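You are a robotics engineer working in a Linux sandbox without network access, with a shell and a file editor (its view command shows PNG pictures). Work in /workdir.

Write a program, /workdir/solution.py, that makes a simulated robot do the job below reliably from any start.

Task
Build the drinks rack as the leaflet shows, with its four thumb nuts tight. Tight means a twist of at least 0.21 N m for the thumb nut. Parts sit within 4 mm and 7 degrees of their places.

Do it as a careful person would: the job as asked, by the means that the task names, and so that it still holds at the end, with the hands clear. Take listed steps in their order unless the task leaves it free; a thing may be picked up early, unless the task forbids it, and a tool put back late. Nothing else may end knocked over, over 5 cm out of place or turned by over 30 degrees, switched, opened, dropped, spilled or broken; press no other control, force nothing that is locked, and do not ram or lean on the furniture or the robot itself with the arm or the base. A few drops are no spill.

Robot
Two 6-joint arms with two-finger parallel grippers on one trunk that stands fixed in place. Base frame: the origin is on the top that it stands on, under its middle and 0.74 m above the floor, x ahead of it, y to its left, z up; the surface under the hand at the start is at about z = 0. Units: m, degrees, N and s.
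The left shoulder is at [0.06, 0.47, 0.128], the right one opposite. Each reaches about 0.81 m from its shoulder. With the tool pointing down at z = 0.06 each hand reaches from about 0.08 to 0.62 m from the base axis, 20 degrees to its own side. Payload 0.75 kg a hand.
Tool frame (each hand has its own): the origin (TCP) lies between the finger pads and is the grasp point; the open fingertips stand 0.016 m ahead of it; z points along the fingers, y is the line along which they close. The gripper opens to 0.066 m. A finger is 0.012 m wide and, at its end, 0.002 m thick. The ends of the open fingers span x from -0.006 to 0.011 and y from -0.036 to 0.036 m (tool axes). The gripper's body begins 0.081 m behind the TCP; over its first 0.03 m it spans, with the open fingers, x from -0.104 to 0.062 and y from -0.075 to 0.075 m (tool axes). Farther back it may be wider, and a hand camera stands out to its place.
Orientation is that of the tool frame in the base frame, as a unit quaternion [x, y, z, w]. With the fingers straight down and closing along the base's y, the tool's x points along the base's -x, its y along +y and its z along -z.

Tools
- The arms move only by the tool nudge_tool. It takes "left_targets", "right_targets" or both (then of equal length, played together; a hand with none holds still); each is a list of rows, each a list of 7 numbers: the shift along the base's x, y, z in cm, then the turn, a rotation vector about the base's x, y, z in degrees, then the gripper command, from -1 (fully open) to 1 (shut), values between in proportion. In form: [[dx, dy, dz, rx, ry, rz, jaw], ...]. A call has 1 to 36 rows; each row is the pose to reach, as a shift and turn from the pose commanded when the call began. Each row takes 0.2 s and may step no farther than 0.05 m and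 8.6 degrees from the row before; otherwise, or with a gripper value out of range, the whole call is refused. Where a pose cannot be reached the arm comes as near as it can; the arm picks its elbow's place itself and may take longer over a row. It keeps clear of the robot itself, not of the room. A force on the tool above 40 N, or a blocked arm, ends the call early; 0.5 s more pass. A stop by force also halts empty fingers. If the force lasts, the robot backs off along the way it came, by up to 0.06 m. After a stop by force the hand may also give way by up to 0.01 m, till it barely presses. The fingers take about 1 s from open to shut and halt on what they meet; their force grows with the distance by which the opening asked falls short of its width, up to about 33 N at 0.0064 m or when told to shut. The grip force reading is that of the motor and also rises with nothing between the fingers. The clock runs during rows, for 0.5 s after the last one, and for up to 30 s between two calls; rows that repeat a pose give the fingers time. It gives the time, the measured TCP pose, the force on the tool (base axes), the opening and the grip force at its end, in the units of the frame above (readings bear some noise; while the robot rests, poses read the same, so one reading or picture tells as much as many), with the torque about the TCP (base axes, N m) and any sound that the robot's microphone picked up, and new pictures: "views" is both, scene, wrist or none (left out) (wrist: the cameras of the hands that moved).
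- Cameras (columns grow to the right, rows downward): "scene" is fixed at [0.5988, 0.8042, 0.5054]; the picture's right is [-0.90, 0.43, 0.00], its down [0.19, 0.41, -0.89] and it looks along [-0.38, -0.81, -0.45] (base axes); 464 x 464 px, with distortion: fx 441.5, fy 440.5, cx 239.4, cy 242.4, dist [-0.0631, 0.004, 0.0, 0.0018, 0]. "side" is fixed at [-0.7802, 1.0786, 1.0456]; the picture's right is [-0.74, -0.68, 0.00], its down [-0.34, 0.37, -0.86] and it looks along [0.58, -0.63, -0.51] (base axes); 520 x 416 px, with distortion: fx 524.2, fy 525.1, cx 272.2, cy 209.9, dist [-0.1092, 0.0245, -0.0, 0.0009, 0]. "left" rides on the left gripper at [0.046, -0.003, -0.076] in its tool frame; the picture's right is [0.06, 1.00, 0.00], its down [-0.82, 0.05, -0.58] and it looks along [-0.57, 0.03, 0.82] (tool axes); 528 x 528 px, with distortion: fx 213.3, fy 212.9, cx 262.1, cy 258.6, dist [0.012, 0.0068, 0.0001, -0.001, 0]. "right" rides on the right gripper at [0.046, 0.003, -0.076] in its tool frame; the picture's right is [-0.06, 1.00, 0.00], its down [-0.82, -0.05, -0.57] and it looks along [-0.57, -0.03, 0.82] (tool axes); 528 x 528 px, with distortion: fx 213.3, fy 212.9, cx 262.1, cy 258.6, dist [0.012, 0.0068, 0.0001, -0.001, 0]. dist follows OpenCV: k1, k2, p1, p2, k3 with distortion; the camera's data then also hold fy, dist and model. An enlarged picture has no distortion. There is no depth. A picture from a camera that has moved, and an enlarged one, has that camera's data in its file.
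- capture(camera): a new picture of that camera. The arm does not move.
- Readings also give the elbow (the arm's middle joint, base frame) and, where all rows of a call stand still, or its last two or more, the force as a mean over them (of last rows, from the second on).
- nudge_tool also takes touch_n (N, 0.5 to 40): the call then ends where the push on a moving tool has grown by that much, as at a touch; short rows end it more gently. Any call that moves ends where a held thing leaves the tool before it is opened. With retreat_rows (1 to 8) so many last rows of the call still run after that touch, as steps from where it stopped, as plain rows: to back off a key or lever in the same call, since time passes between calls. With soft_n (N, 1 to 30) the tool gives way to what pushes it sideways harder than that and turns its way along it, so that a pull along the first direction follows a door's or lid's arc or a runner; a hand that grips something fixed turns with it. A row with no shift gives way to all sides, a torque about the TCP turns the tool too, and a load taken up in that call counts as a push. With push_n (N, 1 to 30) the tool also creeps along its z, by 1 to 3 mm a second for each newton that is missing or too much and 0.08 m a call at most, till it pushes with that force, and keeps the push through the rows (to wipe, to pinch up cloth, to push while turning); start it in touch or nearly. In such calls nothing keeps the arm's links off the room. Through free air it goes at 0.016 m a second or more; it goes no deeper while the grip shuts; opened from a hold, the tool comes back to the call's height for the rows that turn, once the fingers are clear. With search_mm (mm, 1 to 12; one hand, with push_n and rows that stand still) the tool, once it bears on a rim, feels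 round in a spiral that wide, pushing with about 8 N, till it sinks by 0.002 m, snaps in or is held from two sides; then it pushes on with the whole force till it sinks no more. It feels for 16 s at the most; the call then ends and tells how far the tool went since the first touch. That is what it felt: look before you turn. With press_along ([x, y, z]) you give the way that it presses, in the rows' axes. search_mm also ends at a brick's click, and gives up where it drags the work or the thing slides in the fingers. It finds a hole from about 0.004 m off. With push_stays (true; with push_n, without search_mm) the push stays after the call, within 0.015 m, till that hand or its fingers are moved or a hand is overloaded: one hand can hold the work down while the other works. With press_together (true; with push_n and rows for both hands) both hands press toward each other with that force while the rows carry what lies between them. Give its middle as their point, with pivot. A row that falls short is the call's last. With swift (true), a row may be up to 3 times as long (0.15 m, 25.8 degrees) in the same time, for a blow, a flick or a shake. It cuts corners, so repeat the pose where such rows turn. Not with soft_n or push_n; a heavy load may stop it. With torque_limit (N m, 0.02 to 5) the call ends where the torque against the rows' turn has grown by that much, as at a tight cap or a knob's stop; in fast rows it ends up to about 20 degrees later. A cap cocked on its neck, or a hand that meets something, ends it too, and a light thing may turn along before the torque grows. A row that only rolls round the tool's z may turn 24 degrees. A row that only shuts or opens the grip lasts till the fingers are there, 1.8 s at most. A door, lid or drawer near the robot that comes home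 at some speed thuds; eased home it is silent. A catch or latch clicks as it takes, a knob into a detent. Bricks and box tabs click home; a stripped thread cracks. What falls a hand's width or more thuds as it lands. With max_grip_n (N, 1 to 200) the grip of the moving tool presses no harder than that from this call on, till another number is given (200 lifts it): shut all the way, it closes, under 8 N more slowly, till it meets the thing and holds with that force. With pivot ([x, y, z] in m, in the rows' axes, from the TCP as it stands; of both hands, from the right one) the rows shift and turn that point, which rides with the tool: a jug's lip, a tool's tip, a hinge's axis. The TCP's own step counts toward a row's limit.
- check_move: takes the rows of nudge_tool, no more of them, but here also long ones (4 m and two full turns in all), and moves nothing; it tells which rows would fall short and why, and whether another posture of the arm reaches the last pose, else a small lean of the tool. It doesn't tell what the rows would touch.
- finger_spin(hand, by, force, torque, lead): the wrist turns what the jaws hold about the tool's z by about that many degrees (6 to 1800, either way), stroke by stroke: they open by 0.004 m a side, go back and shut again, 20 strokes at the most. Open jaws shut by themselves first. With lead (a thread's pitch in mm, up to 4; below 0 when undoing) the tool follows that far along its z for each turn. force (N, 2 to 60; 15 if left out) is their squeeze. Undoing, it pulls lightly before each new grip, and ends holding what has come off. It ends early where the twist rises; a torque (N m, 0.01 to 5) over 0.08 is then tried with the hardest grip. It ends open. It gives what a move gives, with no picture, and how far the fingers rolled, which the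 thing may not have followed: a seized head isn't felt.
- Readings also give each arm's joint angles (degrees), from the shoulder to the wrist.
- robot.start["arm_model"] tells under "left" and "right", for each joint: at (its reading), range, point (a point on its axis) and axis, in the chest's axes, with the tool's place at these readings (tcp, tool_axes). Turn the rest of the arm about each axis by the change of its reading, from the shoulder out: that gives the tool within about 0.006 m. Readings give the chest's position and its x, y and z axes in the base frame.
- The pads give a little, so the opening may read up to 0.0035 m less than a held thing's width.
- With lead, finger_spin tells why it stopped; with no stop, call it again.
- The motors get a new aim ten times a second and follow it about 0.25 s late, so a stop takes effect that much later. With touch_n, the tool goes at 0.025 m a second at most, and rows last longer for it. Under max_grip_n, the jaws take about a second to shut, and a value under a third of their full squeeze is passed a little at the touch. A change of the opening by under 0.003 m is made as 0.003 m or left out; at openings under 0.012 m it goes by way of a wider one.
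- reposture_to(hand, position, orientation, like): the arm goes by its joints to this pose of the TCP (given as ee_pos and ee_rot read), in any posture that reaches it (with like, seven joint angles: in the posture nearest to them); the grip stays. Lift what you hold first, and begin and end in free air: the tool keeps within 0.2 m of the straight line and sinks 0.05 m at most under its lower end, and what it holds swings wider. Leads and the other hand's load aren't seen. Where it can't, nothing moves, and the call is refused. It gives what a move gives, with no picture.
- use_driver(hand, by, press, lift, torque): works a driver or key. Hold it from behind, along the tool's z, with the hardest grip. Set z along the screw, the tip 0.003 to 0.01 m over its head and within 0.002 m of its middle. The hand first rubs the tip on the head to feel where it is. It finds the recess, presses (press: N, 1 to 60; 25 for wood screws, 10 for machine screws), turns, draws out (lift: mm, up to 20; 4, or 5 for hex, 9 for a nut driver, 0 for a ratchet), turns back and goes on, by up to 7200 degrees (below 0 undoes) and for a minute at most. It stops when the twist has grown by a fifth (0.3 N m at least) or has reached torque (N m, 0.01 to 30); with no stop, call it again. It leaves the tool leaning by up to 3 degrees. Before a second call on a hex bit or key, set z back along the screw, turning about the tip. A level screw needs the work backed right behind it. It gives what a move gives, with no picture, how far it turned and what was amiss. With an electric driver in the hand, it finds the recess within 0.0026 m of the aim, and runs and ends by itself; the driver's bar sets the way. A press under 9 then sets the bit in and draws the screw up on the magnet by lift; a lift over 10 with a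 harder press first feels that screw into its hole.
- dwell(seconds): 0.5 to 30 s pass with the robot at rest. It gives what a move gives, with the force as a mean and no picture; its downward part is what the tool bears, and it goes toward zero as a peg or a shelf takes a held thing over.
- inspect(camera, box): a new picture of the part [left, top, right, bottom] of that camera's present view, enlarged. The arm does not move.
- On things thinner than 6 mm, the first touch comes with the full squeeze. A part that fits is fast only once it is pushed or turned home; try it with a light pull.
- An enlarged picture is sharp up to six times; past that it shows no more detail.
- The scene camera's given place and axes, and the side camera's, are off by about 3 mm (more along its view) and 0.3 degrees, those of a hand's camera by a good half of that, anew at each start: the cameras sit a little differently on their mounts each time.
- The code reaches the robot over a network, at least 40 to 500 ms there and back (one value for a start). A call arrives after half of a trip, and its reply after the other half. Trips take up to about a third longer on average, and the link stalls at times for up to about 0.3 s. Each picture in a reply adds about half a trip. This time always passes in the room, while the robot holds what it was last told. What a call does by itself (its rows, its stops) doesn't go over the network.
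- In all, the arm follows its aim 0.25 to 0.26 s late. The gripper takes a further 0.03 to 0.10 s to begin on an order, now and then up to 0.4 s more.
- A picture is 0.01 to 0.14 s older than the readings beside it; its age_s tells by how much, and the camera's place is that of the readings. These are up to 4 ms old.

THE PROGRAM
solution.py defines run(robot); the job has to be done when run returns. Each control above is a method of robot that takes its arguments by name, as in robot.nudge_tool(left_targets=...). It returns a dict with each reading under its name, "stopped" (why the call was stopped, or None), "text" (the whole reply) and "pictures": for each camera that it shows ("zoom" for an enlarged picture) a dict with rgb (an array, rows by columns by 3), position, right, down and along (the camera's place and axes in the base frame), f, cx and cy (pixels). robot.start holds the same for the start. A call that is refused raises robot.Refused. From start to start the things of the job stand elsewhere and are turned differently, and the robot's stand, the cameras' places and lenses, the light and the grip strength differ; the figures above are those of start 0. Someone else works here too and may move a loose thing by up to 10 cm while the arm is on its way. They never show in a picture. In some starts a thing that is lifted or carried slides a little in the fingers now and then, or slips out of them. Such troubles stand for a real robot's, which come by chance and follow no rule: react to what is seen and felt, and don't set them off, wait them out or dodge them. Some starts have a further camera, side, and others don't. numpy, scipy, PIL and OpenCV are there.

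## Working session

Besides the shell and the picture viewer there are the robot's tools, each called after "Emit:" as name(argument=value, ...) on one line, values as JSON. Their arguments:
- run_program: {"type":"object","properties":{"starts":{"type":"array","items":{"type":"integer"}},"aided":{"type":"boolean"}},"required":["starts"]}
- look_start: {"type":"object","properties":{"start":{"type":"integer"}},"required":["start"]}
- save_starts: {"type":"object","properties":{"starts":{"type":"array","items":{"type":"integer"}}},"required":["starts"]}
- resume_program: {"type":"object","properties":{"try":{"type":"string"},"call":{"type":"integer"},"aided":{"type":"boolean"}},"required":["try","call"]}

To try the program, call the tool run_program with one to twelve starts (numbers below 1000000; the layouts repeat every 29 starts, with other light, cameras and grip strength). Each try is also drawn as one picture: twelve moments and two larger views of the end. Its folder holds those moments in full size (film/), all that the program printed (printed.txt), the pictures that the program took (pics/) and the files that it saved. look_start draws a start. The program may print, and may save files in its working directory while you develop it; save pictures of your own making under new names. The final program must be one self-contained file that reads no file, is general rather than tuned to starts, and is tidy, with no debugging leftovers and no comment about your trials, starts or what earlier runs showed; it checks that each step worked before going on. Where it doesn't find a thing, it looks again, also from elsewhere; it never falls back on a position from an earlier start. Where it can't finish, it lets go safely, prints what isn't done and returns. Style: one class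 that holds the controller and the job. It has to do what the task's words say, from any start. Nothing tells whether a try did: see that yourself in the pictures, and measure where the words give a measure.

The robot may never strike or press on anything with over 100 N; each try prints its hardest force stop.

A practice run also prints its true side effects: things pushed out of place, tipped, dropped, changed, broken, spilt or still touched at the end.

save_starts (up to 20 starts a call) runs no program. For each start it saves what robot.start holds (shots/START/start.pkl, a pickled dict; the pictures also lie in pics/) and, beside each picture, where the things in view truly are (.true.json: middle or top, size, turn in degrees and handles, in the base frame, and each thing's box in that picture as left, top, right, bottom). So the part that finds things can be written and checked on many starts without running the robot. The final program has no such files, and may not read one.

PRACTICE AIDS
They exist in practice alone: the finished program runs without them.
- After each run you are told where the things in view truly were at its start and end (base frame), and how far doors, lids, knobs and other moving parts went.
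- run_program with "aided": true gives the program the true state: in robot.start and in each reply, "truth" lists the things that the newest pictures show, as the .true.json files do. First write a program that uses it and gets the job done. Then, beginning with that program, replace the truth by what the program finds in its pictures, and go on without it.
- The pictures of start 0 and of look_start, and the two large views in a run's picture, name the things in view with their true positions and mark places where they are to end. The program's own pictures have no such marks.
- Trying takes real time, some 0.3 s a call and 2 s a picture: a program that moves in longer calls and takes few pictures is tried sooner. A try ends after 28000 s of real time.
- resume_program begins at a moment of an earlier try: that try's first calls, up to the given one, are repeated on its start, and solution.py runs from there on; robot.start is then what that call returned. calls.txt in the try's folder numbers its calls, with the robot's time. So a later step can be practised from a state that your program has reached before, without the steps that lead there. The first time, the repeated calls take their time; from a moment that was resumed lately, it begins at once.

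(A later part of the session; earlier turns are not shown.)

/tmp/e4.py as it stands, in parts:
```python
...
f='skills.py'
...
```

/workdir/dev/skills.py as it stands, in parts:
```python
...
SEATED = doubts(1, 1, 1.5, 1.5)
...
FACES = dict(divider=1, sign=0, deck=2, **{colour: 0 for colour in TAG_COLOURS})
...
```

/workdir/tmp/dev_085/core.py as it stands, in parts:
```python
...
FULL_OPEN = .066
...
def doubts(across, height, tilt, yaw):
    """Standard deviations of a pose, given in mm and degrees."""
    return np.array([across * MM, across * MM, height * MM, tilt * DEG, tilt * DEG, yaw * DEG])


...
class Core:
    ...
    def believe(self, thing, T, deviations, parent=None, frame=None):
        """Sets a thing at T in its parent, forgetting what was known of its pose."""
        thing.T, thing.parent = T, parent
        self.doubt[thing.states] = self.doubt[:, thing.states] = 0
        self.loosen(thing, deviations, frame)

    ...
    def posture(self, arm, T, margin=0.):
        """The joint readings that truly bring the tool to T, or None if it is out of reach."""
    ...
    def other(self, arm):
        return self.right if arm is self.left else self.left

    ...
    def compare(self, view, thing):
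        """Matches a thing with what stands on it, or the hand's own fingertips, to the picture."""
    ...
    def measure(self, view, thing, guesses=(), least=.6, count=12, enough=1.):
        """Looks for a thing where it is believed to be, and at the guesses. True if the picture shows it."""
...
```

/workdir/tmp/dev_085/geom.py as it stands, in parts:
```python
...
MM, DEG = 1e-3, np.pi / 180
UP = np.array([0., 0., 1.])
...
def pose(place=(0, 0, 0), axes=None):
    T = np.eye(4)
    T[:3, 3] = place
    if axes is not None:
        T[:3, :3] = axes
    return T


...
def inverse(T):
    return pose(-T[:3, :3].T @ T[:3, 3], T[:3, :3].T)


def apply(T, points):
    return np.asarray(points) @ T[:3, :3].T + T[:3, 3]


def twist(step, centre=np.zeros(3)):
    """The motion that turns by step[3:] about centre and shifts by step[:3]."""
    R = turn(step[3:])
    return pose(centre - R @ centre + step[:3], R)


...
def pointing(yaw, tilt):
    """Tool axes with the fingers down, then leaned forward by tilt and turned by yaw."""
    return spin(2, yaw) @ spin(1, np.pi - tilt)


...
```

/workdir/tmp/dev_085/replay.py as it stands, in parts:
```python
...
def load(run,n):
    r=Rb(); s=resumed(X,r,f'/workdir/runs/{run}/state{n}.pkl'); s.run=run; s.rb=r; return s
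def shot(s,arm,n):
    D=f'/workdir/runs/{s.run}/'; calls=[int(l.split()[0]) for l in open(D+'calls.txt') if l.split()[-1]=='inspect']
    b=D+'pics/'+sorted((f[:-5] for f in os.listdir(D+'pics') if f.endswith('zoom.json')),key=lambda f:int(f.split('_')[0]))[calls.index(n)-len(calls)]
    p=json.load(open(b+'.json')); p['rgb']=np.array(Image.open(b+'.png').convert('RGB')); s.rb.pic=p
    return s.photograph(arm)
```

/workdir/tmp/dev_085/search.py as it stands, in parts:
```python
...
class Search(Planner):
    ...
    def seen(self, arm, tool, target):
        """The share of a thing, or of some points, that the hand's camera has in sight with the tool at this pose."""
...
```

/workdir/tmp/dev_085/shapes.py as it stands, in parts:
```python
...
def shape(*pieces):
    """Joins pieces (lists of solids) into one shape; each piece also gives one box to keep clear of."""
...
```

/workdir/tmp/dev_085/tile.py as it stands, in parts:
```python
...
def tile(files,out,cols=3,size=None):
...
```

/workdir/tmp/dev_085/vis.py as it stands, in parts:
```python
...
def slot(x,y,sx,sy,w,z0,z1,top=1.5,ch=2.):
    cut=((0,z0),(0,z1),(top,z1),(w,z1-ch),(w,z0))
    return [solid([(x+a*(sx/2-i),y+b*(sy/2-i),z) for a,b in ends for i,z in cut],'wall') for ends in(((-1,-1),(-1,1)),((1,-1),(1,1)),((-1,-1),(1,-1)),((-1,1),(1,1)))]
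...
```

```bash
cd /workdir; awk '/TIPPING/{f=1} f' runs/088_start276/out.txt | grep -v "red\|orange\|yellow\| base score" | cut -c1-150 | head -130; cat dev/replay.py
```

```text
2241.5 #1395 TIPPING divider 1
2241.5 #1395 NIP divider right -10
2245.9 #1397   pic304 right deck score 0.55 n 871 surprise 0.4 [ 0.04  0.01 -0.1  -0.   -0.01  0.  ] REJECT
2249.6 #1400   lined up [ 0.03 -0.5  -1.7  -0.15  0.13  0.01]
2253.4 #1404   lined up [ 0.45 -1.4  -2.43 -0.26  0.02  0.01]
2257.2 #1408   lined up [-0.46 -0.48 -0.8  -0.04  0.03 -0.12]
2259.1 #1409   nipped 0.0037 [-0.44  0.25 -0.48  0.18 -0.09 -0.15]
2269.0 #1414   pic305 right deck score 0.76 n 836 surprise 0.7 [-0.06 -0.01 -0.17 -0.02  0.01  0.04] 
2269.0 #1414   pic305 right divider score 0.93 n 151 surprise 1.0 [ 0.13  0.02  0.28 -1.03 -0.31 -0.15] 
2269.0 #1414   pic305 right divider score 0.93 n 153 surprise 4.8 [-0.07 -4.75  0.46 -1.56 -0.57 -0.3 ] 
2269.0 #1414   TRUTH divider est-true [ 2.68  3.63 -0.06] yaw 0.2 tilt 6.8 7
2269.0 #1414   placed [-0.16  0.2  -0.02  1.02 -0.08 -0.33]
2269.0 #1414 TIPPING divider 1
2269.0 #1414 NIP divider right 10
2276.2 #1416   pic306 right deck score 0.69 n 938 surprise 0.3 [ 0.   -0.03 -0.    0.01 -0.02  0.03] 
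2280.1 #1419   lined up [-0.76 -0.76 -2.84  0.09 -0.02  0.18]
2284.2 #1423   lined up [-0.67  0.41  1.08  0.09  0.09  0.21]
2287.8 #1427   lined up [-1.79 -0.73 -4.39 -0.47  0.15 -0.07]
2289.6 #1428   nipped 0.004 [-2.2   1.02 -3.93 -0.02  0.12  0.07]
2299.8 #1433   pic307 right deck score 0.64 n 1166 surprise 0.8 [ 0.01 -0.1   0.05 -0.06  0.02 -0.  ] 
2299.8 #1433   pic307 right divider score 0.79 n 151 surprise 1.5 [ 0.51 -0.43  0.92 -0.83 -0.37  0.22] 
2299.8 #1433   pic307 right divider score 0.86 n 155 surprise 5.1 [-0.24 -3.52 -1.1  -5.44  1.13  1.51] 
2299.8 #1433   TRUTH divider est-true [1.73 1.96 1.72] yaw 1.3 tilt 11.4 7
2299.8 #1433   placed [-0.23 -1.33  1.72  5.69  0.42  0.67]
2299.8 #1433 TIPPING sign 1
2299.8 #1433 CHECKING
2310.3 #1438   pic309 left tray score 0.79 n 34 surprise 0.6 [ 0.84 -0.6  -0.3   0.   -0.22  0.28] REJECT
2314.6 #1440   pic310 left tray score 0.82 n 112 surprise 0.4 [ 0.2  -0.44 -0.19  0.02  0.13 -0.15] 
2317.8 #1442   pic311 left tray score 0.93 n 172 surprise 0.9 [-0.28 -0.9  -0.39  0.02 -0.08  0.15] 
2331.5 #1448   pic313 right tray score 0.78 n 843 surprise 1.6 [-0.91  0.87  0.57 -0.06 -0.   -0.01] 
2335.2 #1450   pic314 right tray score 0.81 n 481 surprise 0.4 [ 0.02 -0.17 -0.08  0.01 -0.04  0.05] 
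2342.4 #1454   pic316 right tray score 0.92 n 73 surprise 0.7 [ 0.4  -0.16  0.05 -0.    0.01  0.02] REJECT
2346.5 #1456   pic317 right tray score 0.81 n 604 surprise 0.5 [-0.2   0.13  0.07 -0.01 -0.   -0.01] 
2356.1 #1459   pic318 right deck score 0.66 n 1168 surprise 0.5 [ 0.05 -0.06  0.16  0.   -0.02 -0.  ] 
2356.1 #1459   pic318 right sign score 0.95 n 361 surprise 0.7 [-0.39  0.14 -0.11 -0.79 -0.07 -0.01] 
2356.1 #1459   pic318 right sign score 0.91 n 366 surprise 3.9 [ 0.36 -3.63 -1.76 -2.75 -0.76 -0.24] 
2356.1 #1459   TRUTH sign est-true [2.12 4.1  0.37] yaw 0.5 tilt 0.9 0
2356.1 #1459   placed [-0.14 -0.37  0.13 -0.04 -0.78 -0.1 ]
2356.1 #1459   TOP sign [-0.55 -0.35 60.13]
2356.1 #1460   pic319 right deck score 0.61 n 942 surprise 0.7 [ 0.13 -0.01  0.05  0.01 -0.01  0.01] 
2356.1 #1460   pic319 right divider score 0.90 n 149 surprise 3.8 [-2.51 -0.36 -0.27 -0.19  0.48  5.59] 
2356.1 #1460   pic319 right divider score 0.87 n 156 surprise 5.3 [-3.11 -2.33 -1.45 -0.8   0.55  6.8 ] 
2356.1 #1460   TRUTH divider est-true [ 1.5   3.4  -0.27] yaw 0.5 tilt 5.7 7
2356.1 #1460   placed [-0.39 -2.47 -0.55  5.57 -0.42 -0.04]
2356.1 #1460   TOP divider [-0.57 -4.9  49.34]
2356.1 #1460 NIP divider right 10
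2360.8 #1462   pic320 right deck score 0.70 n 945 surprise 0.6 [ 0.11 -0.01 -0.04  0.   -0.03 -0.  ] 
2364.5 #1465   lined up [-0.47 -0.03  0.46  0.01  0.23  0.19]
2366.3 #1466   nipped 0.0037 [-0.14 -0.68  1.27  0.35 -0.    0.21]
2376.9 #1471   pic321 right deck score 0.63 n 1130 surprise 1.0 [-0.04 -0.05 -0.16 -0.07  0.01  0.01] 
2376.9 #1471   pic321 right divider score 0.88 n 152 surprise 2.1 [ 0.78  0.26  1.62 -0.41  0.3   0.47] 
2376.9 #1471   pic321 right divider score 0.82 n 158 surprise 3.6 [-0.43 -2.97 -1.87 -3.03  0.29  1.04] 
2376.9 #1471   TRUTH divider est-true [1.47 3.51 0.44] yaw 0.8 tilt 0.7 4
2376.9 #1471   placed [-0.37  1.61  0.15  0.51  0.38  0.24]
2376.9 #1471   TOP divider [-0.21  1.39 50.15]
2376.9 #1472   pic322 right deck score 0.65 n 968 surprise 0.5 [-0.09 -0.01 -0.04  0.01 -0.02 -0.  ] 
2376.9 #1472   pic322 right divider score 0.71 n 160 surprise 3.8 [-0.75 -0.94 -2.24 -5.39  0.89  1.11] 
2376.9 #1472   pic322 right divider score 0.43 n 168 surprise 2.0 [-0.37  0.78 -1.8  -1.47 -1.3  -0.16] REJECT
2376.9 #1472   TRUTH divider est-true [ 2.92  3.48 -0.81] yaw 1.1 tilt 5.7 7
2376.9 #1472   placed [ 0.16 -2.43 -0.86  5.53 -0.09  0.52]
2376.9 #1472   TOP divider [ 0.13 -4.84 49.02]
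2376.9 #1472 NIP divider right -10
2383.7 #1474   pic323 right deck score 0.63 n 825 surprise 0.4 [ 0.01  0.01 -0.11 -0.01 -0.02  0.03] 
2387.3 #1477   lined up [-0.3   0.34 -0.17 -0.07  0.26 -0.01]
2389.1 #1478   nipped 0.0037 [ 0.05  0.84 -1.01 -0.08 -0.19 -0.01]
2399.6 #1483   pic324 right deck score 0.77 n 730 surprise 0.6 [0.01 0.03 0.06 0.04 0.   0.01] 
2399.6 #1483   pic324 right divider score 0.76 n 152 surprise 1.3 [ 0.07  0.09  0.53 -1.09  0.5   0.35] 
2399.6 #1483   pic324 right divider score 0.83 n 154 surprise 5.0 [-0.56 -4.1  -0.33 -3.75  1.29  1.42] 
2399.6 #1483   TRUTH divider est-true [2.94 2.02 1.07] yaw 1.6 tilt 4.2 0
2399.6 #1483   placed [ 0.19 -0.89  1.01  4.04  0.62  0.97]
2399.6 #1483   TOP divider [ 0.48 -2.65 50.95]
2399.6 #1483 NIP divider right -10
2405.6 #1485   pic325 right deck score 0.53 n 764 surprise 0.3 [ 0.04  0.06 -0.04 -0.   -0.01  0.  ] REJECT
2409.3 #1488   lined up [-0.34 -0.17 -0.57 -0.3   0.18 -0.14]
2411.2 #1489   nipped 0.0037 [-0.13  0.17 -0.56 -0.08  0.06 -0.16]
2421.7 #1494   pic326 right deck score 0.77 n 730 surprise 0.5 [ 0.    0.02  0.06  0.03 -0.    0.02] 
2421.7 #1494   pic326 right divider score 0.80 n 153 surprise 1.9 [-0.16  0.23 -0.09 -2.33  0.4   0.78] 
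2421.7 #1494   pic326 right divider score 0.87 n 154 surprise 5.0 [-0.64 -4.26 -0.44 -3.67  1.11  1.33] 
2421.7 #1494   TRUTH divider est-true [2.98 2.93 0.92] yaw 1.4 tilt 4.1 0
2421.7 #1494   placed [ 0.23 -1.    0.87  3.92  0.53  0.81]
2421.7 #1494   TOP divider [ 0.48 -2.7  50.81]
2421.7 #1494 NIP divider right -10
2427.9 #1496   pic327 right deck score 0.58 n 782 surprise 0.3 [-0.02  0.01 -0.1   0.   -0.    0.02] REJECT
2431.5 #1499   lined up [ 0.56 -0.18  1.82 -0.13  0.02 -0.48]
2433.4 #1500   nipped 0.0037 [ 0.46  0.13  0.23  0.01  0.02 -0.27]
2443.9 #1505   pic328 right deck score 0.78 n 718 surprise 0.3 [ 0.02 -0.03  0.08  0.01 -0.01 -0.  ] 
2443.9 #1505   pic328 right divider score 0.79 n 153 surprise 1.2 [ 0.18  0.02 -0.13 -1.51  0.31  0.46] 
2443.9 #1505   pic328 right divider score 0.88 n 154 surprise 4.9 [-0.52 -4.17 -1.08 -3.79  1.12  1.4 ] 
2443.9 #1505   TRUTH divider est-true [2.73 2.41 1.05] yaw 1.4 tilt 4.2 0
2443.9 #1505   placed [-0.03 -1.52  1.    4.06  0.58  0.78]
2443.9 #1505   TOP divider [ 0.24 -3.29 50.94]
2443.9 #1505 NIP divider right -10
2450.2 #1507   pic329 right deck score 0.59 n 814 surprise 0.2 [-0.03  0.04 -0.01 -0.   -0.01  0.02] REJECT
2453.8 #1510   lined up [ 1.3  -0.24  0.86  0.02 -0.29 -0.26]
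2457.4 #1514   lined up [-0.52 -0.13 -0.5   0.28 -0.18  0.05]
2459.2 #1515   nipped 0.004 [-0.21 -0.55 -0.23  0.16 -0.29  0.06]
2469.9 #1520   pic330 right deck score 0.72 n 733 surprise 0.5 [-0.02  0.03  0.05  0.04 -0.    0.01] 
2469.9 #1520   pic330 right divider score 0.89 n 150 surprise 2.4 [0.68 0.7  2.13 0.55 1.35 0.45] 
2469.9 #1520   pic330 right divider score 0.87 n 156 surprise 3.2 [-0.84 -2.81 -1.35 -1.32  1.35  0.9 ] 
2469.9 #1520   TRUTH divider est-true [2.56 3.05 0.58] yaw 1.9 tilt 0.6 6
2469.9 #1520   placed [-0.16  2.11  0.52 -0.36  0.66  1.33]
2481.1 #1523   pic331 left deck score 0.72 n 971 surprise 0.5 [ 0.02  0.06 -0.07  0.01  0.01  0.03] 
2481.1 #1523   placed [-0.76  0.39  0.08 -0.02 -0.44 -0.1 ]
2481.1 #1524   pic332 left deck score 0.64 n 715 surprise 0.3 [-0.02  0.01  0.06  0.    0.01  0.  ] 
2481.1 #1524   placed [ 0.75  0.16 -0.13  0.85  4.18 -1.26]
2481.1 #1525   pic333 left deck score 0.69 n 578 surprise 0.6 [-0.06  0.01  0.04 -0.02  0.03  0.01] 
2481.1 #1525   placed [-2.46  1.35  0.77 -2.26 -2.75 -1.86]
2481.1 #1525 SAVED 1525
2488.7 #1527 TIPPING divider -1
2488.7 #1527 NIP divider right -10
2494.3 #1529   pic334 right deck score 0.54 n 790 surprise 0.1 [-0.   -0.01 -0.03 -0.   -0.    0.01] REJECT
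2497.9 #1532   lined up [ 0.01 -0.39  0.06 -0.12  0.17 -0.02]
2499.8 #1533   nipped 0.0037 [ 0.02 -0.26  0.16 -0.02  0.05 -0.14]
2510.5 #1538   pic335 right deck score 0.78 n 732 surprise 0.4 [ 0.    0.03  0.04  0.03 -0.01  0.  ] 
2510.5 #1538   pic335 right divider score 0.83 n 151 surprise 1.9 [ 0.16  0.25 -0.06 -2.09  1.02  0.8 ] 
2510.5 #1538   pic335 right divider score 0.77 n 152 surprise 4.9 [-0.37 -4.34 -0.48 -2.63  1.86  1.13] 
2510.5 #1538   TRUTH divider est-true [2.54 3.27 0.18] yaw 1.4 tilt 3.2 7
2510.5 #1538   placed [-0.14 -0.1   0.23  2.27  0.3   0.86]
2510.5 #1538 TIPPING divider -1
2510.5 #1538 TIPPING sign -1
2510.5 #1538 NIP sign right 10
2516.1 #1540   pic336 right deck score 0.59 n 1090 surprise 1.2 [-0.19  0.07 -0.07  0.    0.05  0.03] REJECT
2519.8 #1543   lined up [-0.16 -0.88  0.85 -0.07 -0.04  0.01]
2523.5 #1547   lined up [-0.07  0.61 -0.25 -0.15 -0.12 -0.  ]
2525.4 #1548   nipped 0.004 [ 0.15  1.42  0.16 -0.08 -0.22  0.16]
2534.5 #1553   pic337 right deck score 0.57 n 1064 surprise 0.4 [ 0.06 -0.02 -0.05 -0.01 -0.01 -0.01] REJECT
2534.5 #1553   pic337 right sign score 0.95 n 358 surprise 1.4 [-0.37 -0.    0.6  -1.09 -0.08 -0.04] 
2534.5 #1553   pic337 right sign score 0.92 n 366 surprise 4.0 [ 0.55 -3.83 -0.93 -2.79 -0.55 -0.17] 
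2534.5 #1553   TRUTH sign est-true [2.74 4.16 0.02] yaw 0.5 tilt 6.7 7
2534.5 #1553   placed [ 0.42 -0.36 -0.1  -0.11 -1.07 -0.1 ]
"""Offline helpers: a restored state with saved pictures."""
import os; os.environ['OMP_NUM_THREADS']='1'
from devlog import *
import json,sys
class Rb:
    Refused=KeyError; start={}
    def inspect(s,camera,box): return dict(pictures=dict(zoom=s.pic))
    def check_move(s,**k): return dict(text='')
class X(Log,Job):
    save_fits=False
    def say(s,*a): print(*a)
def load(run,n):
    r=Rb(); s=resumed(X,r,f'/workdir/runs/{run}/state{n}.pkl'); s.run=run; s.rb=r; return s
def shot(s,arm,n):
    D=f'/workdir/runs/{s.run}/'; calls=[int(l.split()[0]) for l in open(D+'calls.txt') if l.split()[-1]=='inspect']
    b=D+'pics/'+sorted((f[:-5] for f in os.listdir(D+'pics') if f.endswith('zoom.json')),key=lambda f:int(f.split('_')[0]))[calls.index(n)-len(calls)]
    p=json.load(open(b+'.json')); p['rgb']=np.array(Image.open(b+'.png').convert('RGB')); s.rb.pic=p
    return s.photograph(arm)
```

```bash
cd /workdir; sed -n '/^def find_edges/,$p;' dev/sight.py | head -5; grep -n "^def " dev/sight.py; sed -n '/^def match/,/^def [a-l]/p' dev/sight.py | head -60; timeout 300 python3 tmp/lean2.py 087_start279 .36 -.064 110 | grep "sign    s 0.9\|sign    s 1" | cut -c1-58
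```

```text
10:def project(view, points):
14:def rays(view, pixels):
19:def cast(scene, directions, up):
44:def outline(view, scene, which, most=2400):
82:def edge_peaks(view, edge, reach):
98:def slide(view, edge, centre, doubt):
131:def image_motion(view, points, centre):
140:def match(view, scene, which, centre, doubt):
def match(view, scene, which, centre, doubt):
    """The twist about centre, of covariance doubt, that lays the shapes `which` on the picture.

    Also gives the information that the picture holds on it, and the share of the outline that was found."""
    prior, first = np.linalg.inv(doubt), outline(view, scene, which)
    best = Record(step=np.zeros(6), information=0 * prior, score=0., count=len(first.points))
    best.edge = first  # LOG
    if best.count < 12:
        return best
    J = image_motion(view, first.points, centre)
    reach = 3 * np.sqrt(np.einsum('pia,ab,pib->pi', J, doubt, J).mean(0).max())
    for goal in slide(view, first, centre, doubt) + [None] if reach > 8 else [None]:
        M, edge = np.eye(4), first
        for _ in range(3 * (goal is not None)):
            points = apply(M, first.points)
            J = image_motion(view, points, centre).reshape(-1, 6)
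            pull = J.T @ (goal - project(view, points)).ravel() / len(points) - prior @ untwist(M, centre)
            M = twist(np.linalg.solve(J.T @ J / len(points) + prior, pull), centre) @ M
        for stage, widths in enumerate(((6, 4, 2.5) if reach > 8 else (4, 2.5), (2, 1.3, .8))):
            if stage or goal is not None:
                edge = outline(view, [(form, M @ T if k in which else T) for k, (form, T) in enumerate(scene)], which)
            if len(edge.points) < 12:
                break
            rest, each = apply(inverse(M), edge.points), np.arange(len(edge.points))
            offset, quality = edge_peaks(view, edge, int(3 * widths[0]) + 1)
            for width in np.repeat(widths, 3):
                points = apply(M, rest)
                miss = offset - ((project(view, points) - edge.pixels) * edge.across).sum(1)[:, None]
                weight = quality / (1 + (miss / width) ** 2 / 2) ** 2
                miss, weight = miss[each, weight.argmax(1)], weight.max(1)
                J = (image_motion(view, points, centre) * edge.across[:, :, None]).sum(1)
                scaled = weight / (max(width, 1) ** 2 * max(1, len(weight) / 100))
                information = J.T @ (scaled[:, None] * J)
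                pull = J.T @ (scaled * miss) - prior @ untwist(M, centre)
                M = twist(np.linalg.solve(information + prior, pull), centre) @ M
        else:
            found = (np.abs(miss) < max(1.2, .35 * MM * view.f / points[:, 2].mean())) & (weight > .1)
            if found.mean() > best.score:
                best = Record(step=untwist(M, centre), information=information, score=found.mean(), count=len(miss))
                best.edge, edge.found, edge.at = edge, found, project(view, apply(M, rest))  # LOG
            if best.score > .8:
                break
    return best
279 1532 deck 0.82  | sign    s 1.00 n 263 lean  -0.3     
279 1584 deck 0.82  | sign    s 1.00 n 249 lean   0.1 | di
279 1588 deck 0.81  | sign    s 0.98 n 244 lean  -0.0 | di
279 1600 deck 0.80  | sign    s 0.98 n 244 lean  -0.1 | di
279 1605 deck 0.75  | sign    s 0.98 n 182 lean  -0.1 | di
279 1697 deck 0.67  | sign    s 0.99 n  73 lean  -0.3     
279 1701 deck 0.64  | sign    s 0.99 n  73 lean  -0.5     
279 1717 deck 0.81  | sign    s 1.00 n 267 lean  -6.4 | di
279 1720 deck 0.82  | sign    s 1.00 n 275 lean  -6.1 | di
279 1721 deck 0.68  | sign    s 0.98 n 299 lean  -6.2 | di
279 1722 deck 0.85  | sign    s 0.97 n 125 lean  -6.6     
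279 1725 deck 0.83  | sign    s 0.97 n 256 lean  -6.3     
```

```bash
cd /workdir; cat > tmp/nipset.py <<'E'
import os,re,sys,json
def pic_of(run,n):
    D=f'/workdir/runs/{run}/'; calls=[int(l.split()[0]) for l in open(D+'calls.txt') if l.split()[-1]=='inspect']
    return D+'pics/'+sorted((f[:-5] for f in os.listdir(D+'pics') if f.endswith('zoom.json')),key=lambda f:int(f.split('_')[0]))[calls.index(n)-len(calls)]
def nips(run):
    L=open(f'/workdir/runs/{run}/out.txt').read().split('\n'); out=[]
    for k,l in enumerate(L):
        if ' NIP ' in l:
            n=int(re.search(r'#(\d+)',next(m for m in L[k:] if ' pic' in m)).group(1)); out.append((n,*l.split()[3:6]))
    return out
if __name__=='__main__':
    sys.path.insert(0,'dev'); from tile import tile
    fs=[]
    for r in ('088_start276','088_start283'):
        print(nips(r)); fs+=[pic_of(r,n[0])+'.png' for n in (nips(r)[:5]+nips(r)[-3:])]
    tile(fs,'tmp/t.png',4,360)
E
python3 tmp/nipset.py
```

```text
[(1397, 'divider', 'right', '-10'), (1416, 'divider', 'right', '10'), (1462, 'divider', 'right', '10'), (1474, 'divider', 'right', '-10'), (1485, 'divider', 'right', '-10'), (1496, 'divider', 'right', '-10'), (1507, 'divider', 'right', '-10'), (1529, 'divider', 'right', '-10'), (1540, 'sign', 'right', '10'), (1584, 'sign', 'right', '10'), (1603, 'sign', 'right', '10'), (1615, 'divider', 'right', '10')]
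[(1550, 'divider', 'right', '30'), (1563, 'divider', 'right', '0'), (1578, 'sign', 'right', '20'), (1623, 'sign', 'right', '20'), (1648, 'divider', 'right', '0'), (1674, 'divider', 'right', '0'), (1689, 'sign', 'right', '20'), (1731, 'sign', 'right', '20'), (1748, 'divider', 'right', '0')]
```

View /workdir/tmp/t.png

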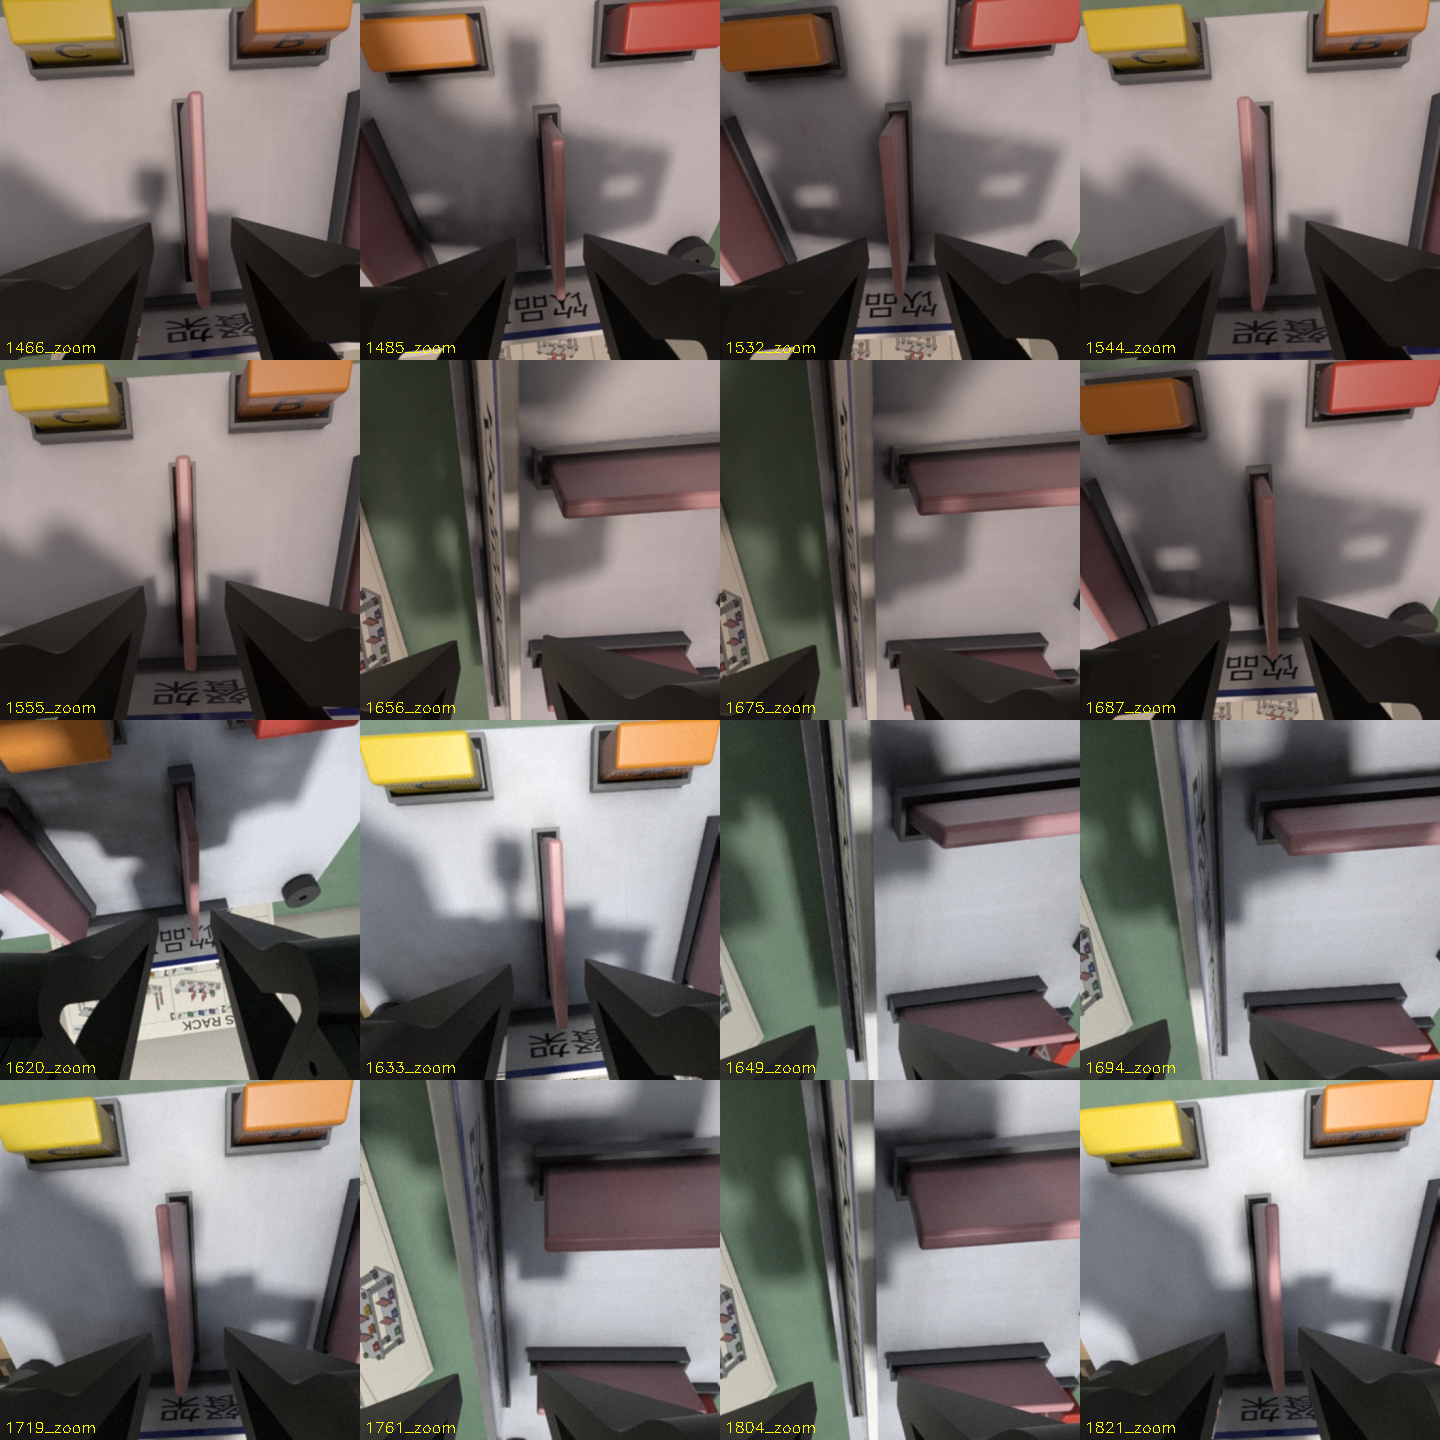

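```bash
cd /workdir; cat > tmp/leantest.py <<'E'
import sys,re; sys.path[:0]=['/workdir/dev','/workdir/tmp']
from replay import *
run=sys.argv[1]
L=open(f'/workdir/runs/{run}/out.txt').read().split('\n')
k0=next(k for k,l in enumerate(L) if 'TIPPING' in l); n0=int(re.search(r'#(\d+)',L[k0]).group(1))
s=load(run,max(int(l.split()[-1]) for l in L[:k0] if 'SAVED' in l)); s.say=lambda *a:None
cards=[t for t in s.things if t.parent is s.deck and t.kind in('sign','divider')]
home={a.name:a.q for a in s.arms}; seen=set(); edge=False
park={a.name:s.posture(a,pose(a.shoulder+(.24,-.03*np.sign(a.shoulder[1]),.19),pointing(0,0))) for a in s.arms}
for l in L[k0:]:
    if ' NIP ' in l or 'TIPPING' in l or 'CHECKING' in l: print('   ',l[7:]); edge=edge or ' NIP ' in l
    if 'TRUTH divider' in l or 'TRUTH sign' in l: print('        truth',l.split()[3],l.split()[-1])
    m=re.search(r'#(\d+) +pic\d+ (\w+) (deck|divider|sign)',l)
    if not m or m.group(1) in seen or not(edge or m.group(3)!='deck'): continue
    seen.add(m.group(1)); arm=getattr(s,m.group(2)); o=s.other(arm); o.q=park[o.name]
    arm.width=.027 if edge else FULL_OPEN
    for c in cards: s.believe(c,c.errand.slot,SEATED,s.deck)
    v=shot(s,arm,int(m.group(1))); ok=s.measure(v,s.deck,count=60,least=.45); out=''
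    for c in cards:
        ax=FACES[c.kind]; res=[]
        for lean in (0,1,-1):
            e=np.eye(3)[ax]; T=c.errand.slot@twist(np.r_[0,0,0,np.cross(UP,e)*lean*6.5*DEG],.005*UP)
            s.believe(c,T,doubts(.5,.3,1.2,.4),s.deck); f=s.compare(v,c)
            gain=s.doubt@f.J.T@np.linalg.inv(f.doubt); T2=T@twist((gain@f.step)[c.states])
            res.append((f.score,f.count,apply(inverse(c.errand.slot)@T2,c.shape.high*UP)[ax]*1000))
        s.believe(c,c.errand.slot,SEATED,s.deck)
        b=max(res); out+=(' | %.2f %.2f %.2f n%3d top %5.1f'%(*[r[0] for r in res],b[1],b[2])) if b[1]>90 and b[0]>.5 else ' |'+' '*30
    print(m.group(1),'E' if edge else 'F',int(ok),out); edge=False
E
(python3 tmp/leantest.py 088_start276 > tmp/la.txt 2>&1 & python3 tmp/leantest.py 088_start283 > tmp/lb.txt 2>&1; wait); cat tmp/la.txt tmp/lb.txt; grep -B6 -A3 "ASTRAY" runs/088_start283/out.txt | cut -c1-140 | head -30
```

```text
    #1395 TIPPING divider 1
    #1395 NIP divider right -10
1397 E 1  | 0.79 0.38 0.69 n151 top  -0.3 |                               |                              
1414 F 1  | 0.89 0.54 0.94 n151 top  -5.2 |                               | 0.98 0.96 0.96 n344 top  -0.2
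        truth divider 7
    #1414 TIPPING divider 1
    #1414 NIP divider right 10
1416 E 1  |                               | 0.70 0.35 0.33 n135 top  -0.3 | 0.93 0.91 0.90 n125 top  -0.4
1433 F 1  | 0.57 0.07 0.55 n153 top  -4.5 | 0.76 0.52 0.75 n150 top  -4.0 | 0.83 0.82 0.83 n220 top  -0.2
        truth divider 7
    #1433 TIPPING sign 1
    #1433 CHECKING
1459 F 1  | 0.86 0.10 0.94 n130 top  -4.9 | 0.89 0.12 0.91 n126 top  -4.8 | 0.94 0.81 0.94 n364 top  -1.7
        truth sign 0
1460 F 1  |                               | 0.87 0.15 0.89 n150 top  -4.9 | 0.87 0.78 0.93 n258 top  -1.7
        truth divider 7
    #1460 NIP divider right 10
1462 E 1  |                               | 0.28 0.33 0.66 n137 top  -4.7 | 0.84 0.81 0.85 n120 top  -1.5
1471 F 1  | 0.57 0.39 0.62 n152 top  -6.4 | 0.89 0.79 0.83 n152 top   1.4 | 0.78 0.81 0.77 n185 top   0.8
        truth divider 4
1472 F 1  | 0.64 0.37 0.91 n162 top  -5.6 |                               | 0.94 0.90 0.97 n251 top  -1.2
        truth divider 7
    #1472 NIP divider right -10
1474 E 1  | 0.35 0.23 0.54 n157 top  -5.1 |                               |                              
1483 F 1  | 0.77 0.65 0.85 n155 top  -2.3 |                               | 0.91 0.90 0.93 n207 top  -1.6
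        truth divider 0
    #1483 NIP divider right -10
1485 E 1  | 0.95 0.35 0.37 n107 top   0.2 |                               |                              
1494 F 1  | 0.76 0.73 0.86 n155 top  -2.6 |                               | 0.91 0.90 0.92 n208 top  -1.6
        truth divider 0
    #1494 NIP divider right -10
1496 E 1  | 0.96 0.73 0.36 n106 top  -0.0 |                               |                              
1505 F 1  | 0.78 0.75 0.89 n155 top  -2.8 |                               | 0.91 0.90 0.92 n206 top  -1.6
        truth divider 0
    #1505 NIP divider right -10
1507 E 1  | 0.93 0.35 0.56 n107 top  -0.2 |                               |                              
1520 F 1  | 0.87 0.87 0.86 n150 top   1.9 |                               | 0.91 0.91 0.91 n204 top  -1.6
        truth divider 6
    #1527 TIPPING divider -1
    #1527 NIP divider right -10
1529 E 1  | 0.36 0.97 0.31 n107 top   4.9 |                               |                              
1538 F 1  | 0.86 0.79 0.87 n157 top   0.2 |                               | 0.92 0.89 0.91 n200 top  -0.1
        truth divider 7
    #1538 TIPPING divider -1
    #1538 TIPPING sign -1
    #1538 NIP sign right 10
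1540 E 1  | 0.67 0.67 0.71 n151 top  -4.8 |                               | 0.76 0.76 0.73 n367 top   0.1
1553 F 0  | 0.81 0.87 0.16 n130 top   5.5 | 0.79 0.80 0.77 n126 top   2.8 | 0.81 0.50 0.96 n358 top  -6.5
        truth sign 7
    #1553 CHECKING
1581 F 0  | 0.82 0.85 0.14 n130 top   5.5 | 0.80 0.64 0.82 n127 top  -0.1 | 0.80 0.47 0.95 n371 top  -6.6
        truth sign 7
1582 F 0  | 0.81 0.86 0.16 n128 top   5.5 | 0.81 0.64 0.79 n125 top   2.5 | 0.81 0.49 0.95 n371 top  -6.6
        truth sign 7
    #1582 NIP sign right 10
1584 E 1  | 0.66 0.68 0.34 n109 top   4.9 |                               | 0.83 0.74 0.74 n248 top  -0.2
1601 F 0  | 0.83 0.92 0.16 n131 top   5.4 | 0.80 0.63 0.76 n123 top   2.4 | 0.81 0.46 0.95 n369 top  -6.4
        truth sign 7
    #1601 NIP sign right 10
1603 E 1  | 0.65 0.68 0.46 n112 top   5.0 |                               | 0.95 0.73 0.79 n245 top  -0.6
1612 F 1  | 0.48 0.91 0.14 n130 top   5.2 | 0.76 0.67 0.67 n120 top   2.6 | 0.86 0.78 0.90 n363 top  -1.7
        truth sign 0
1613 F 1  |                               | 0.79 0.63 0.68 n165 top   2.6 | 0.82 0.77 0.88 n200 top  -1.4
        truth divider 4
    #1613 NIP divider right 10
1615 E 1  |                               | 0.71 0.73 0.34 n131 top   3.0 | 0.84 0.81 0.85 n123 top  -1.2
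1632 F 1  | 0.57 0.83 0.45 n162 top   6.0 | 0.78 0.70 0.82 n155 top  -2.6 | 0.81 0.82 0.83 n220 top  -0.9
        truth divider 0
1633 F 1  | 0.58 0.75 0.46 n152 top   5.5 |                               | 0.93 0.88 0.97 n275 top  -1.0
        truth divider 7
    #1548 TIPPING divider 1
    #1548 NIP divider right 30
1550 E 1  | 0.77 0.37 0.37 n111 top  -0.3 |                               |                              
1560 F 1  | 0.81 0.83 0.80 n157 top   0.6 |                               | 0.99 0.98 0.98 n204 top   0.1
        truth divider 7
    #1560 TIPPING divider 1
    #1560 NIP divider right 0
1563 E 1  |                               | 0.79 0.34 0.55 n151 top  -0.4 | 0.95 0.88 0.97 n116 top  -1.3
1576 F 1  |                               | 0.79 0.56 0.86 n150 top  -5.3 | 0.97 0.95 0.85 n335 top   0.0
        truth divider 7
    #1576 TIPPING sign 1
    #1576 NIP sign right 20
1578 E 1  |                               | 0.38 0.04 0.86 n105 top  -5.4 | 0.69 0.72 0.44 n360 top   5.6
1595 F 0  | 0.77 0.13 0.90 n124 top  -5.2 | 0.72 0.73 0.76 n113 top  -3.6 | 0.89 0.90 0.79 n358 top   5.7
        truth sign 7
    #1595 CHECKING
1621 F 0  | 0.81 0.13 0.94 n123 top  -5.2 | 0.81 0.79 0.83 n109 top  -3.8 | 0.91 0.90 0.84 n355 top   2.3
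        truth sign 7
    #1621 NIP sign right 20
1623 E 1  |                               | 0.38 0.09 0.90 n108 top  -5.6 | 0.79 0.81 0.32 n396 top   6.3
1640 F 1  | 0.81 0.44 0.90 n129 top  -5.0 | 0.76 0.09 0.82 n113 top  -4.7 | 0.88 0.80 0.94 n364 top  -1.7
        truth sign 0
1641 F 1  | 0.70 0.43 0.82 n172 top  -4.9 |                               | 0.81 0.78 0.88 n206 top  -1.4
        truth divider 7
1644 F 1  | 0.84 0.86 0.77 n156 top   0.2 |                               | 0.99 0.99 0.98 n212 top   1.4
        truth divider 7
1645 F 1  | 0.85 0.93 0.86 n192 top   2.3 |                               | 0.94 0.89 0.93 n179 top   0.1
        truth divider 7
    #1645 NIP divider right 0
1648 E 1  |                               | 0.62 0.34 0.60 n157 top   0.8 |                              
1665 F 1  |                               | 0.72 0.64 0.84 n155 top  -3.0 | 0.97 0.91 0.96 n201 top  -0.2
        truth divider 0
    #1672 TIPPING divider -1
    #1672 TIPPING divider -1
    #1672 NIP divider right 0
1674 E 1  |                               | 0.55 0.60 0.42 n156 top   4.6 |                              
1687 F 1  |                               | 0.82 0.78 0.85 n155 top  -0.4 | 0.92 0.89 0.93 n212 top  -1.7
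        truth divider 7
    #1687 TIPPING sign -1
    #1687 NIP sign right 20
1689 E 1  |                               | 0.61 0.64 0.54 n127 top   4.7 | 0.46 0.08 0.78 n325 top  -6.2
1698 F 0  | 0.85 0.46 0.90 n128 top  -5.5 | 0.83 0.92 0.15 n131 top   5.4 | 0.80 0.55 0.88 n358 top  -6.7
        truth sign 7
    #1698 CHECKING
1727 F 0  | 0.84 0.15 0.92 n131 top  -5.4 | 0.86 0.93 0.15 n134 top   5.7 | 0.79 0.54 0.83 n371 top  -6.8
        truth sign 7
1729 F 1  |                               |                               | 0.92 0.35 0.92 n190 top  -6.8
        truth sign 7
    #1729 NIP sign right 20
1731 E 0  |                               | 0.77 0.74 0.48 n111 top   3.3 | 0.68 0.68 0.66 n238 top  -0.5
1740 F 1  | 0.91 0.14 0.92 n127 top  -5.2 | 0.90 0.94 0.11 n130 top   5.1 | 0.87 0.79 0.93 n363 top  -1.7
        truth sign 0
1741 F 1  | 0.81 0.08 0.87 n167 top  -5.3 |                               | 0.82 0.80 0.87 n205 top  -1.6
        truth divider 7
1744 F 1  | 0.87 0.85 0.77 n151 top  -2.0 |                               | 0.99 0.98 0.97 n219 top  -0.0
        truth divider 7
1745 F 1  | 0.86 0.93 0.85 n194 top   2.4 |                               | 0.95 0.90 0.94 n180 top   0.1
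        truth divider 7
    #1745 NIP divider right 0
1748 E 1  |                               | 0.61 0.74 0.44 n176 top   5.0 | 0.95 0.89 0.96 n 91 top  -1.2
1757 F 1  |                               | 0.73 0.55 0.81 n154 top  -3.0 | 0.90 0.88 0.90 n205 top  -1.8
        truth divider 0
1330.9 #831   pic206 right nut score 0.73 n 176 surprise 0.2 [ 0.    0.18 -0.32 -0.68 -0.02  0.07] 
1330.9 #831   pic206 right nut score 0.73 n 176 surprise 1.6 [ 0.01  3.51 -5.17 -0.9   0.01  0.08] 
1330.9 #831   in hand [-1.21 -0.04 -0.74  0.26 -1.84  0.16]
1330.9 #831   short [-0.95 -0.91 -2.62  0.09 -0.16  0.07]
1336.2 #835   pic207 right base score 0.53 n 409 surprise 0.8 [-0.35 -0.06  0.04 -0.03  0.03 -0.05] 
1336.2 #835   pic207 right deck score 0.33 n 279 surprise 0.6 [-0.11 -0.05 -0.03 -0.    0.02  0.01] REJECT
1336.2 #835 ASTRAY deck
1336.2 #836   pic208 right base score 0.86 n 338 surprise 0.3 [-1.41  0.78  0.44  0.01  0.02 -0.03] 
1336.2 #836   pic207 right deck score 0.46 n 285 surprise 1.6 [ 0.54 -0.06  0.02 -0.    0.05 -0.11] REJECT
1336.2 #836   pic207 right nut score 0.81 n 146 surprise 3.0 [ 0.15 -2.51  2.07 -0.33 -0.4   0.48] 
--
2728.7 #1719   pic367 right base score 0.71 n 739 surprise 0.4 [-0.14 -0.16 -0.18  0.02 -0.01  0.01] 
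2728.7 #1719   pic367 right tray score 0.89 n 341 surprise 0.5 [-0.22  0.14 -0.05  0.    0.02 -0.05] 
2734.6 #1721   pic368 right base score 0.65 n 460 surprise 1.0 [-0.43  0.27 -0.29 -0.08 -0.08  0.05] 
2734.6 #1721   pic368 right tray score 0.78 n 592 surprise 1.3 [-0.26 -0.43 -0.56  0.06  0.04 -0.07] 
2744.4 #1724   pic369 right base score 0.30 n 1004 surprise 0.9 [ 0.64 -0.13 -0.43  0.03  0.06  0.03] REJECT
2744.4 #1724   pic369 right deck score 0.30 n 1005 surprise 0.9 [ 0.52 -0.08 -0.37  0.04  0.07  0.05] REJECT
2744.4 #1724 ASTRAY deck
2744.4 #1725   pic370 right base score 0.49 n 640 surprise 0.3 [ 0.3   0.07 -0.67 -0.03 -0.06 -0.01] REJECT
2744.4 #1725   pic370 right base score 0.49 n 640 surprise 0.3 [ 0.3   0.07 -0.67 -0.03 -0.06 -0.01] REJECT
2744.4 #1725   pic370 right base score 0.49 n 640 surprise 2.8 [ 0.43  0.02 -0.65  0.32  6.78 -0.61] REJECT
--
2762.8 #1727   pic371 right sign score 0.66 n 437 surprise 4.8 [  4.09  -3.47 -10.94  -6.22   0.3    0.24] 
2762.8 #1727   TRUTH sign est-true [ 0.88 -1.02 -0.55] yaw -0.0 tilt 5.5 7
2762.8 #1727   placed [-2.82 -0.03 -0.97  0.08 -5.39 -0.01]
2762.8 #1727 SAVED 1727
2762.8 #1728   pic372 right base score 0.33 n 1028 surprise 1.5 [ 0.43 -0.68 -0.32  0.01 -0.92 -0.05] REJECT
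2762.8 #1728   pic372 right deck score 0.34 n 1028 surprise 1.5 [ 0.75 -0.68 -0.18  0.01 -0.93 -0.06] REJECT
2762.8 #1728 ASTRAY deck
2762.8 #1729   pic373 right base score 0.52 n 657 surprise 0.2 [-0.23 -0.02 -0.87 -0.03 -0.22  0.01] 
```

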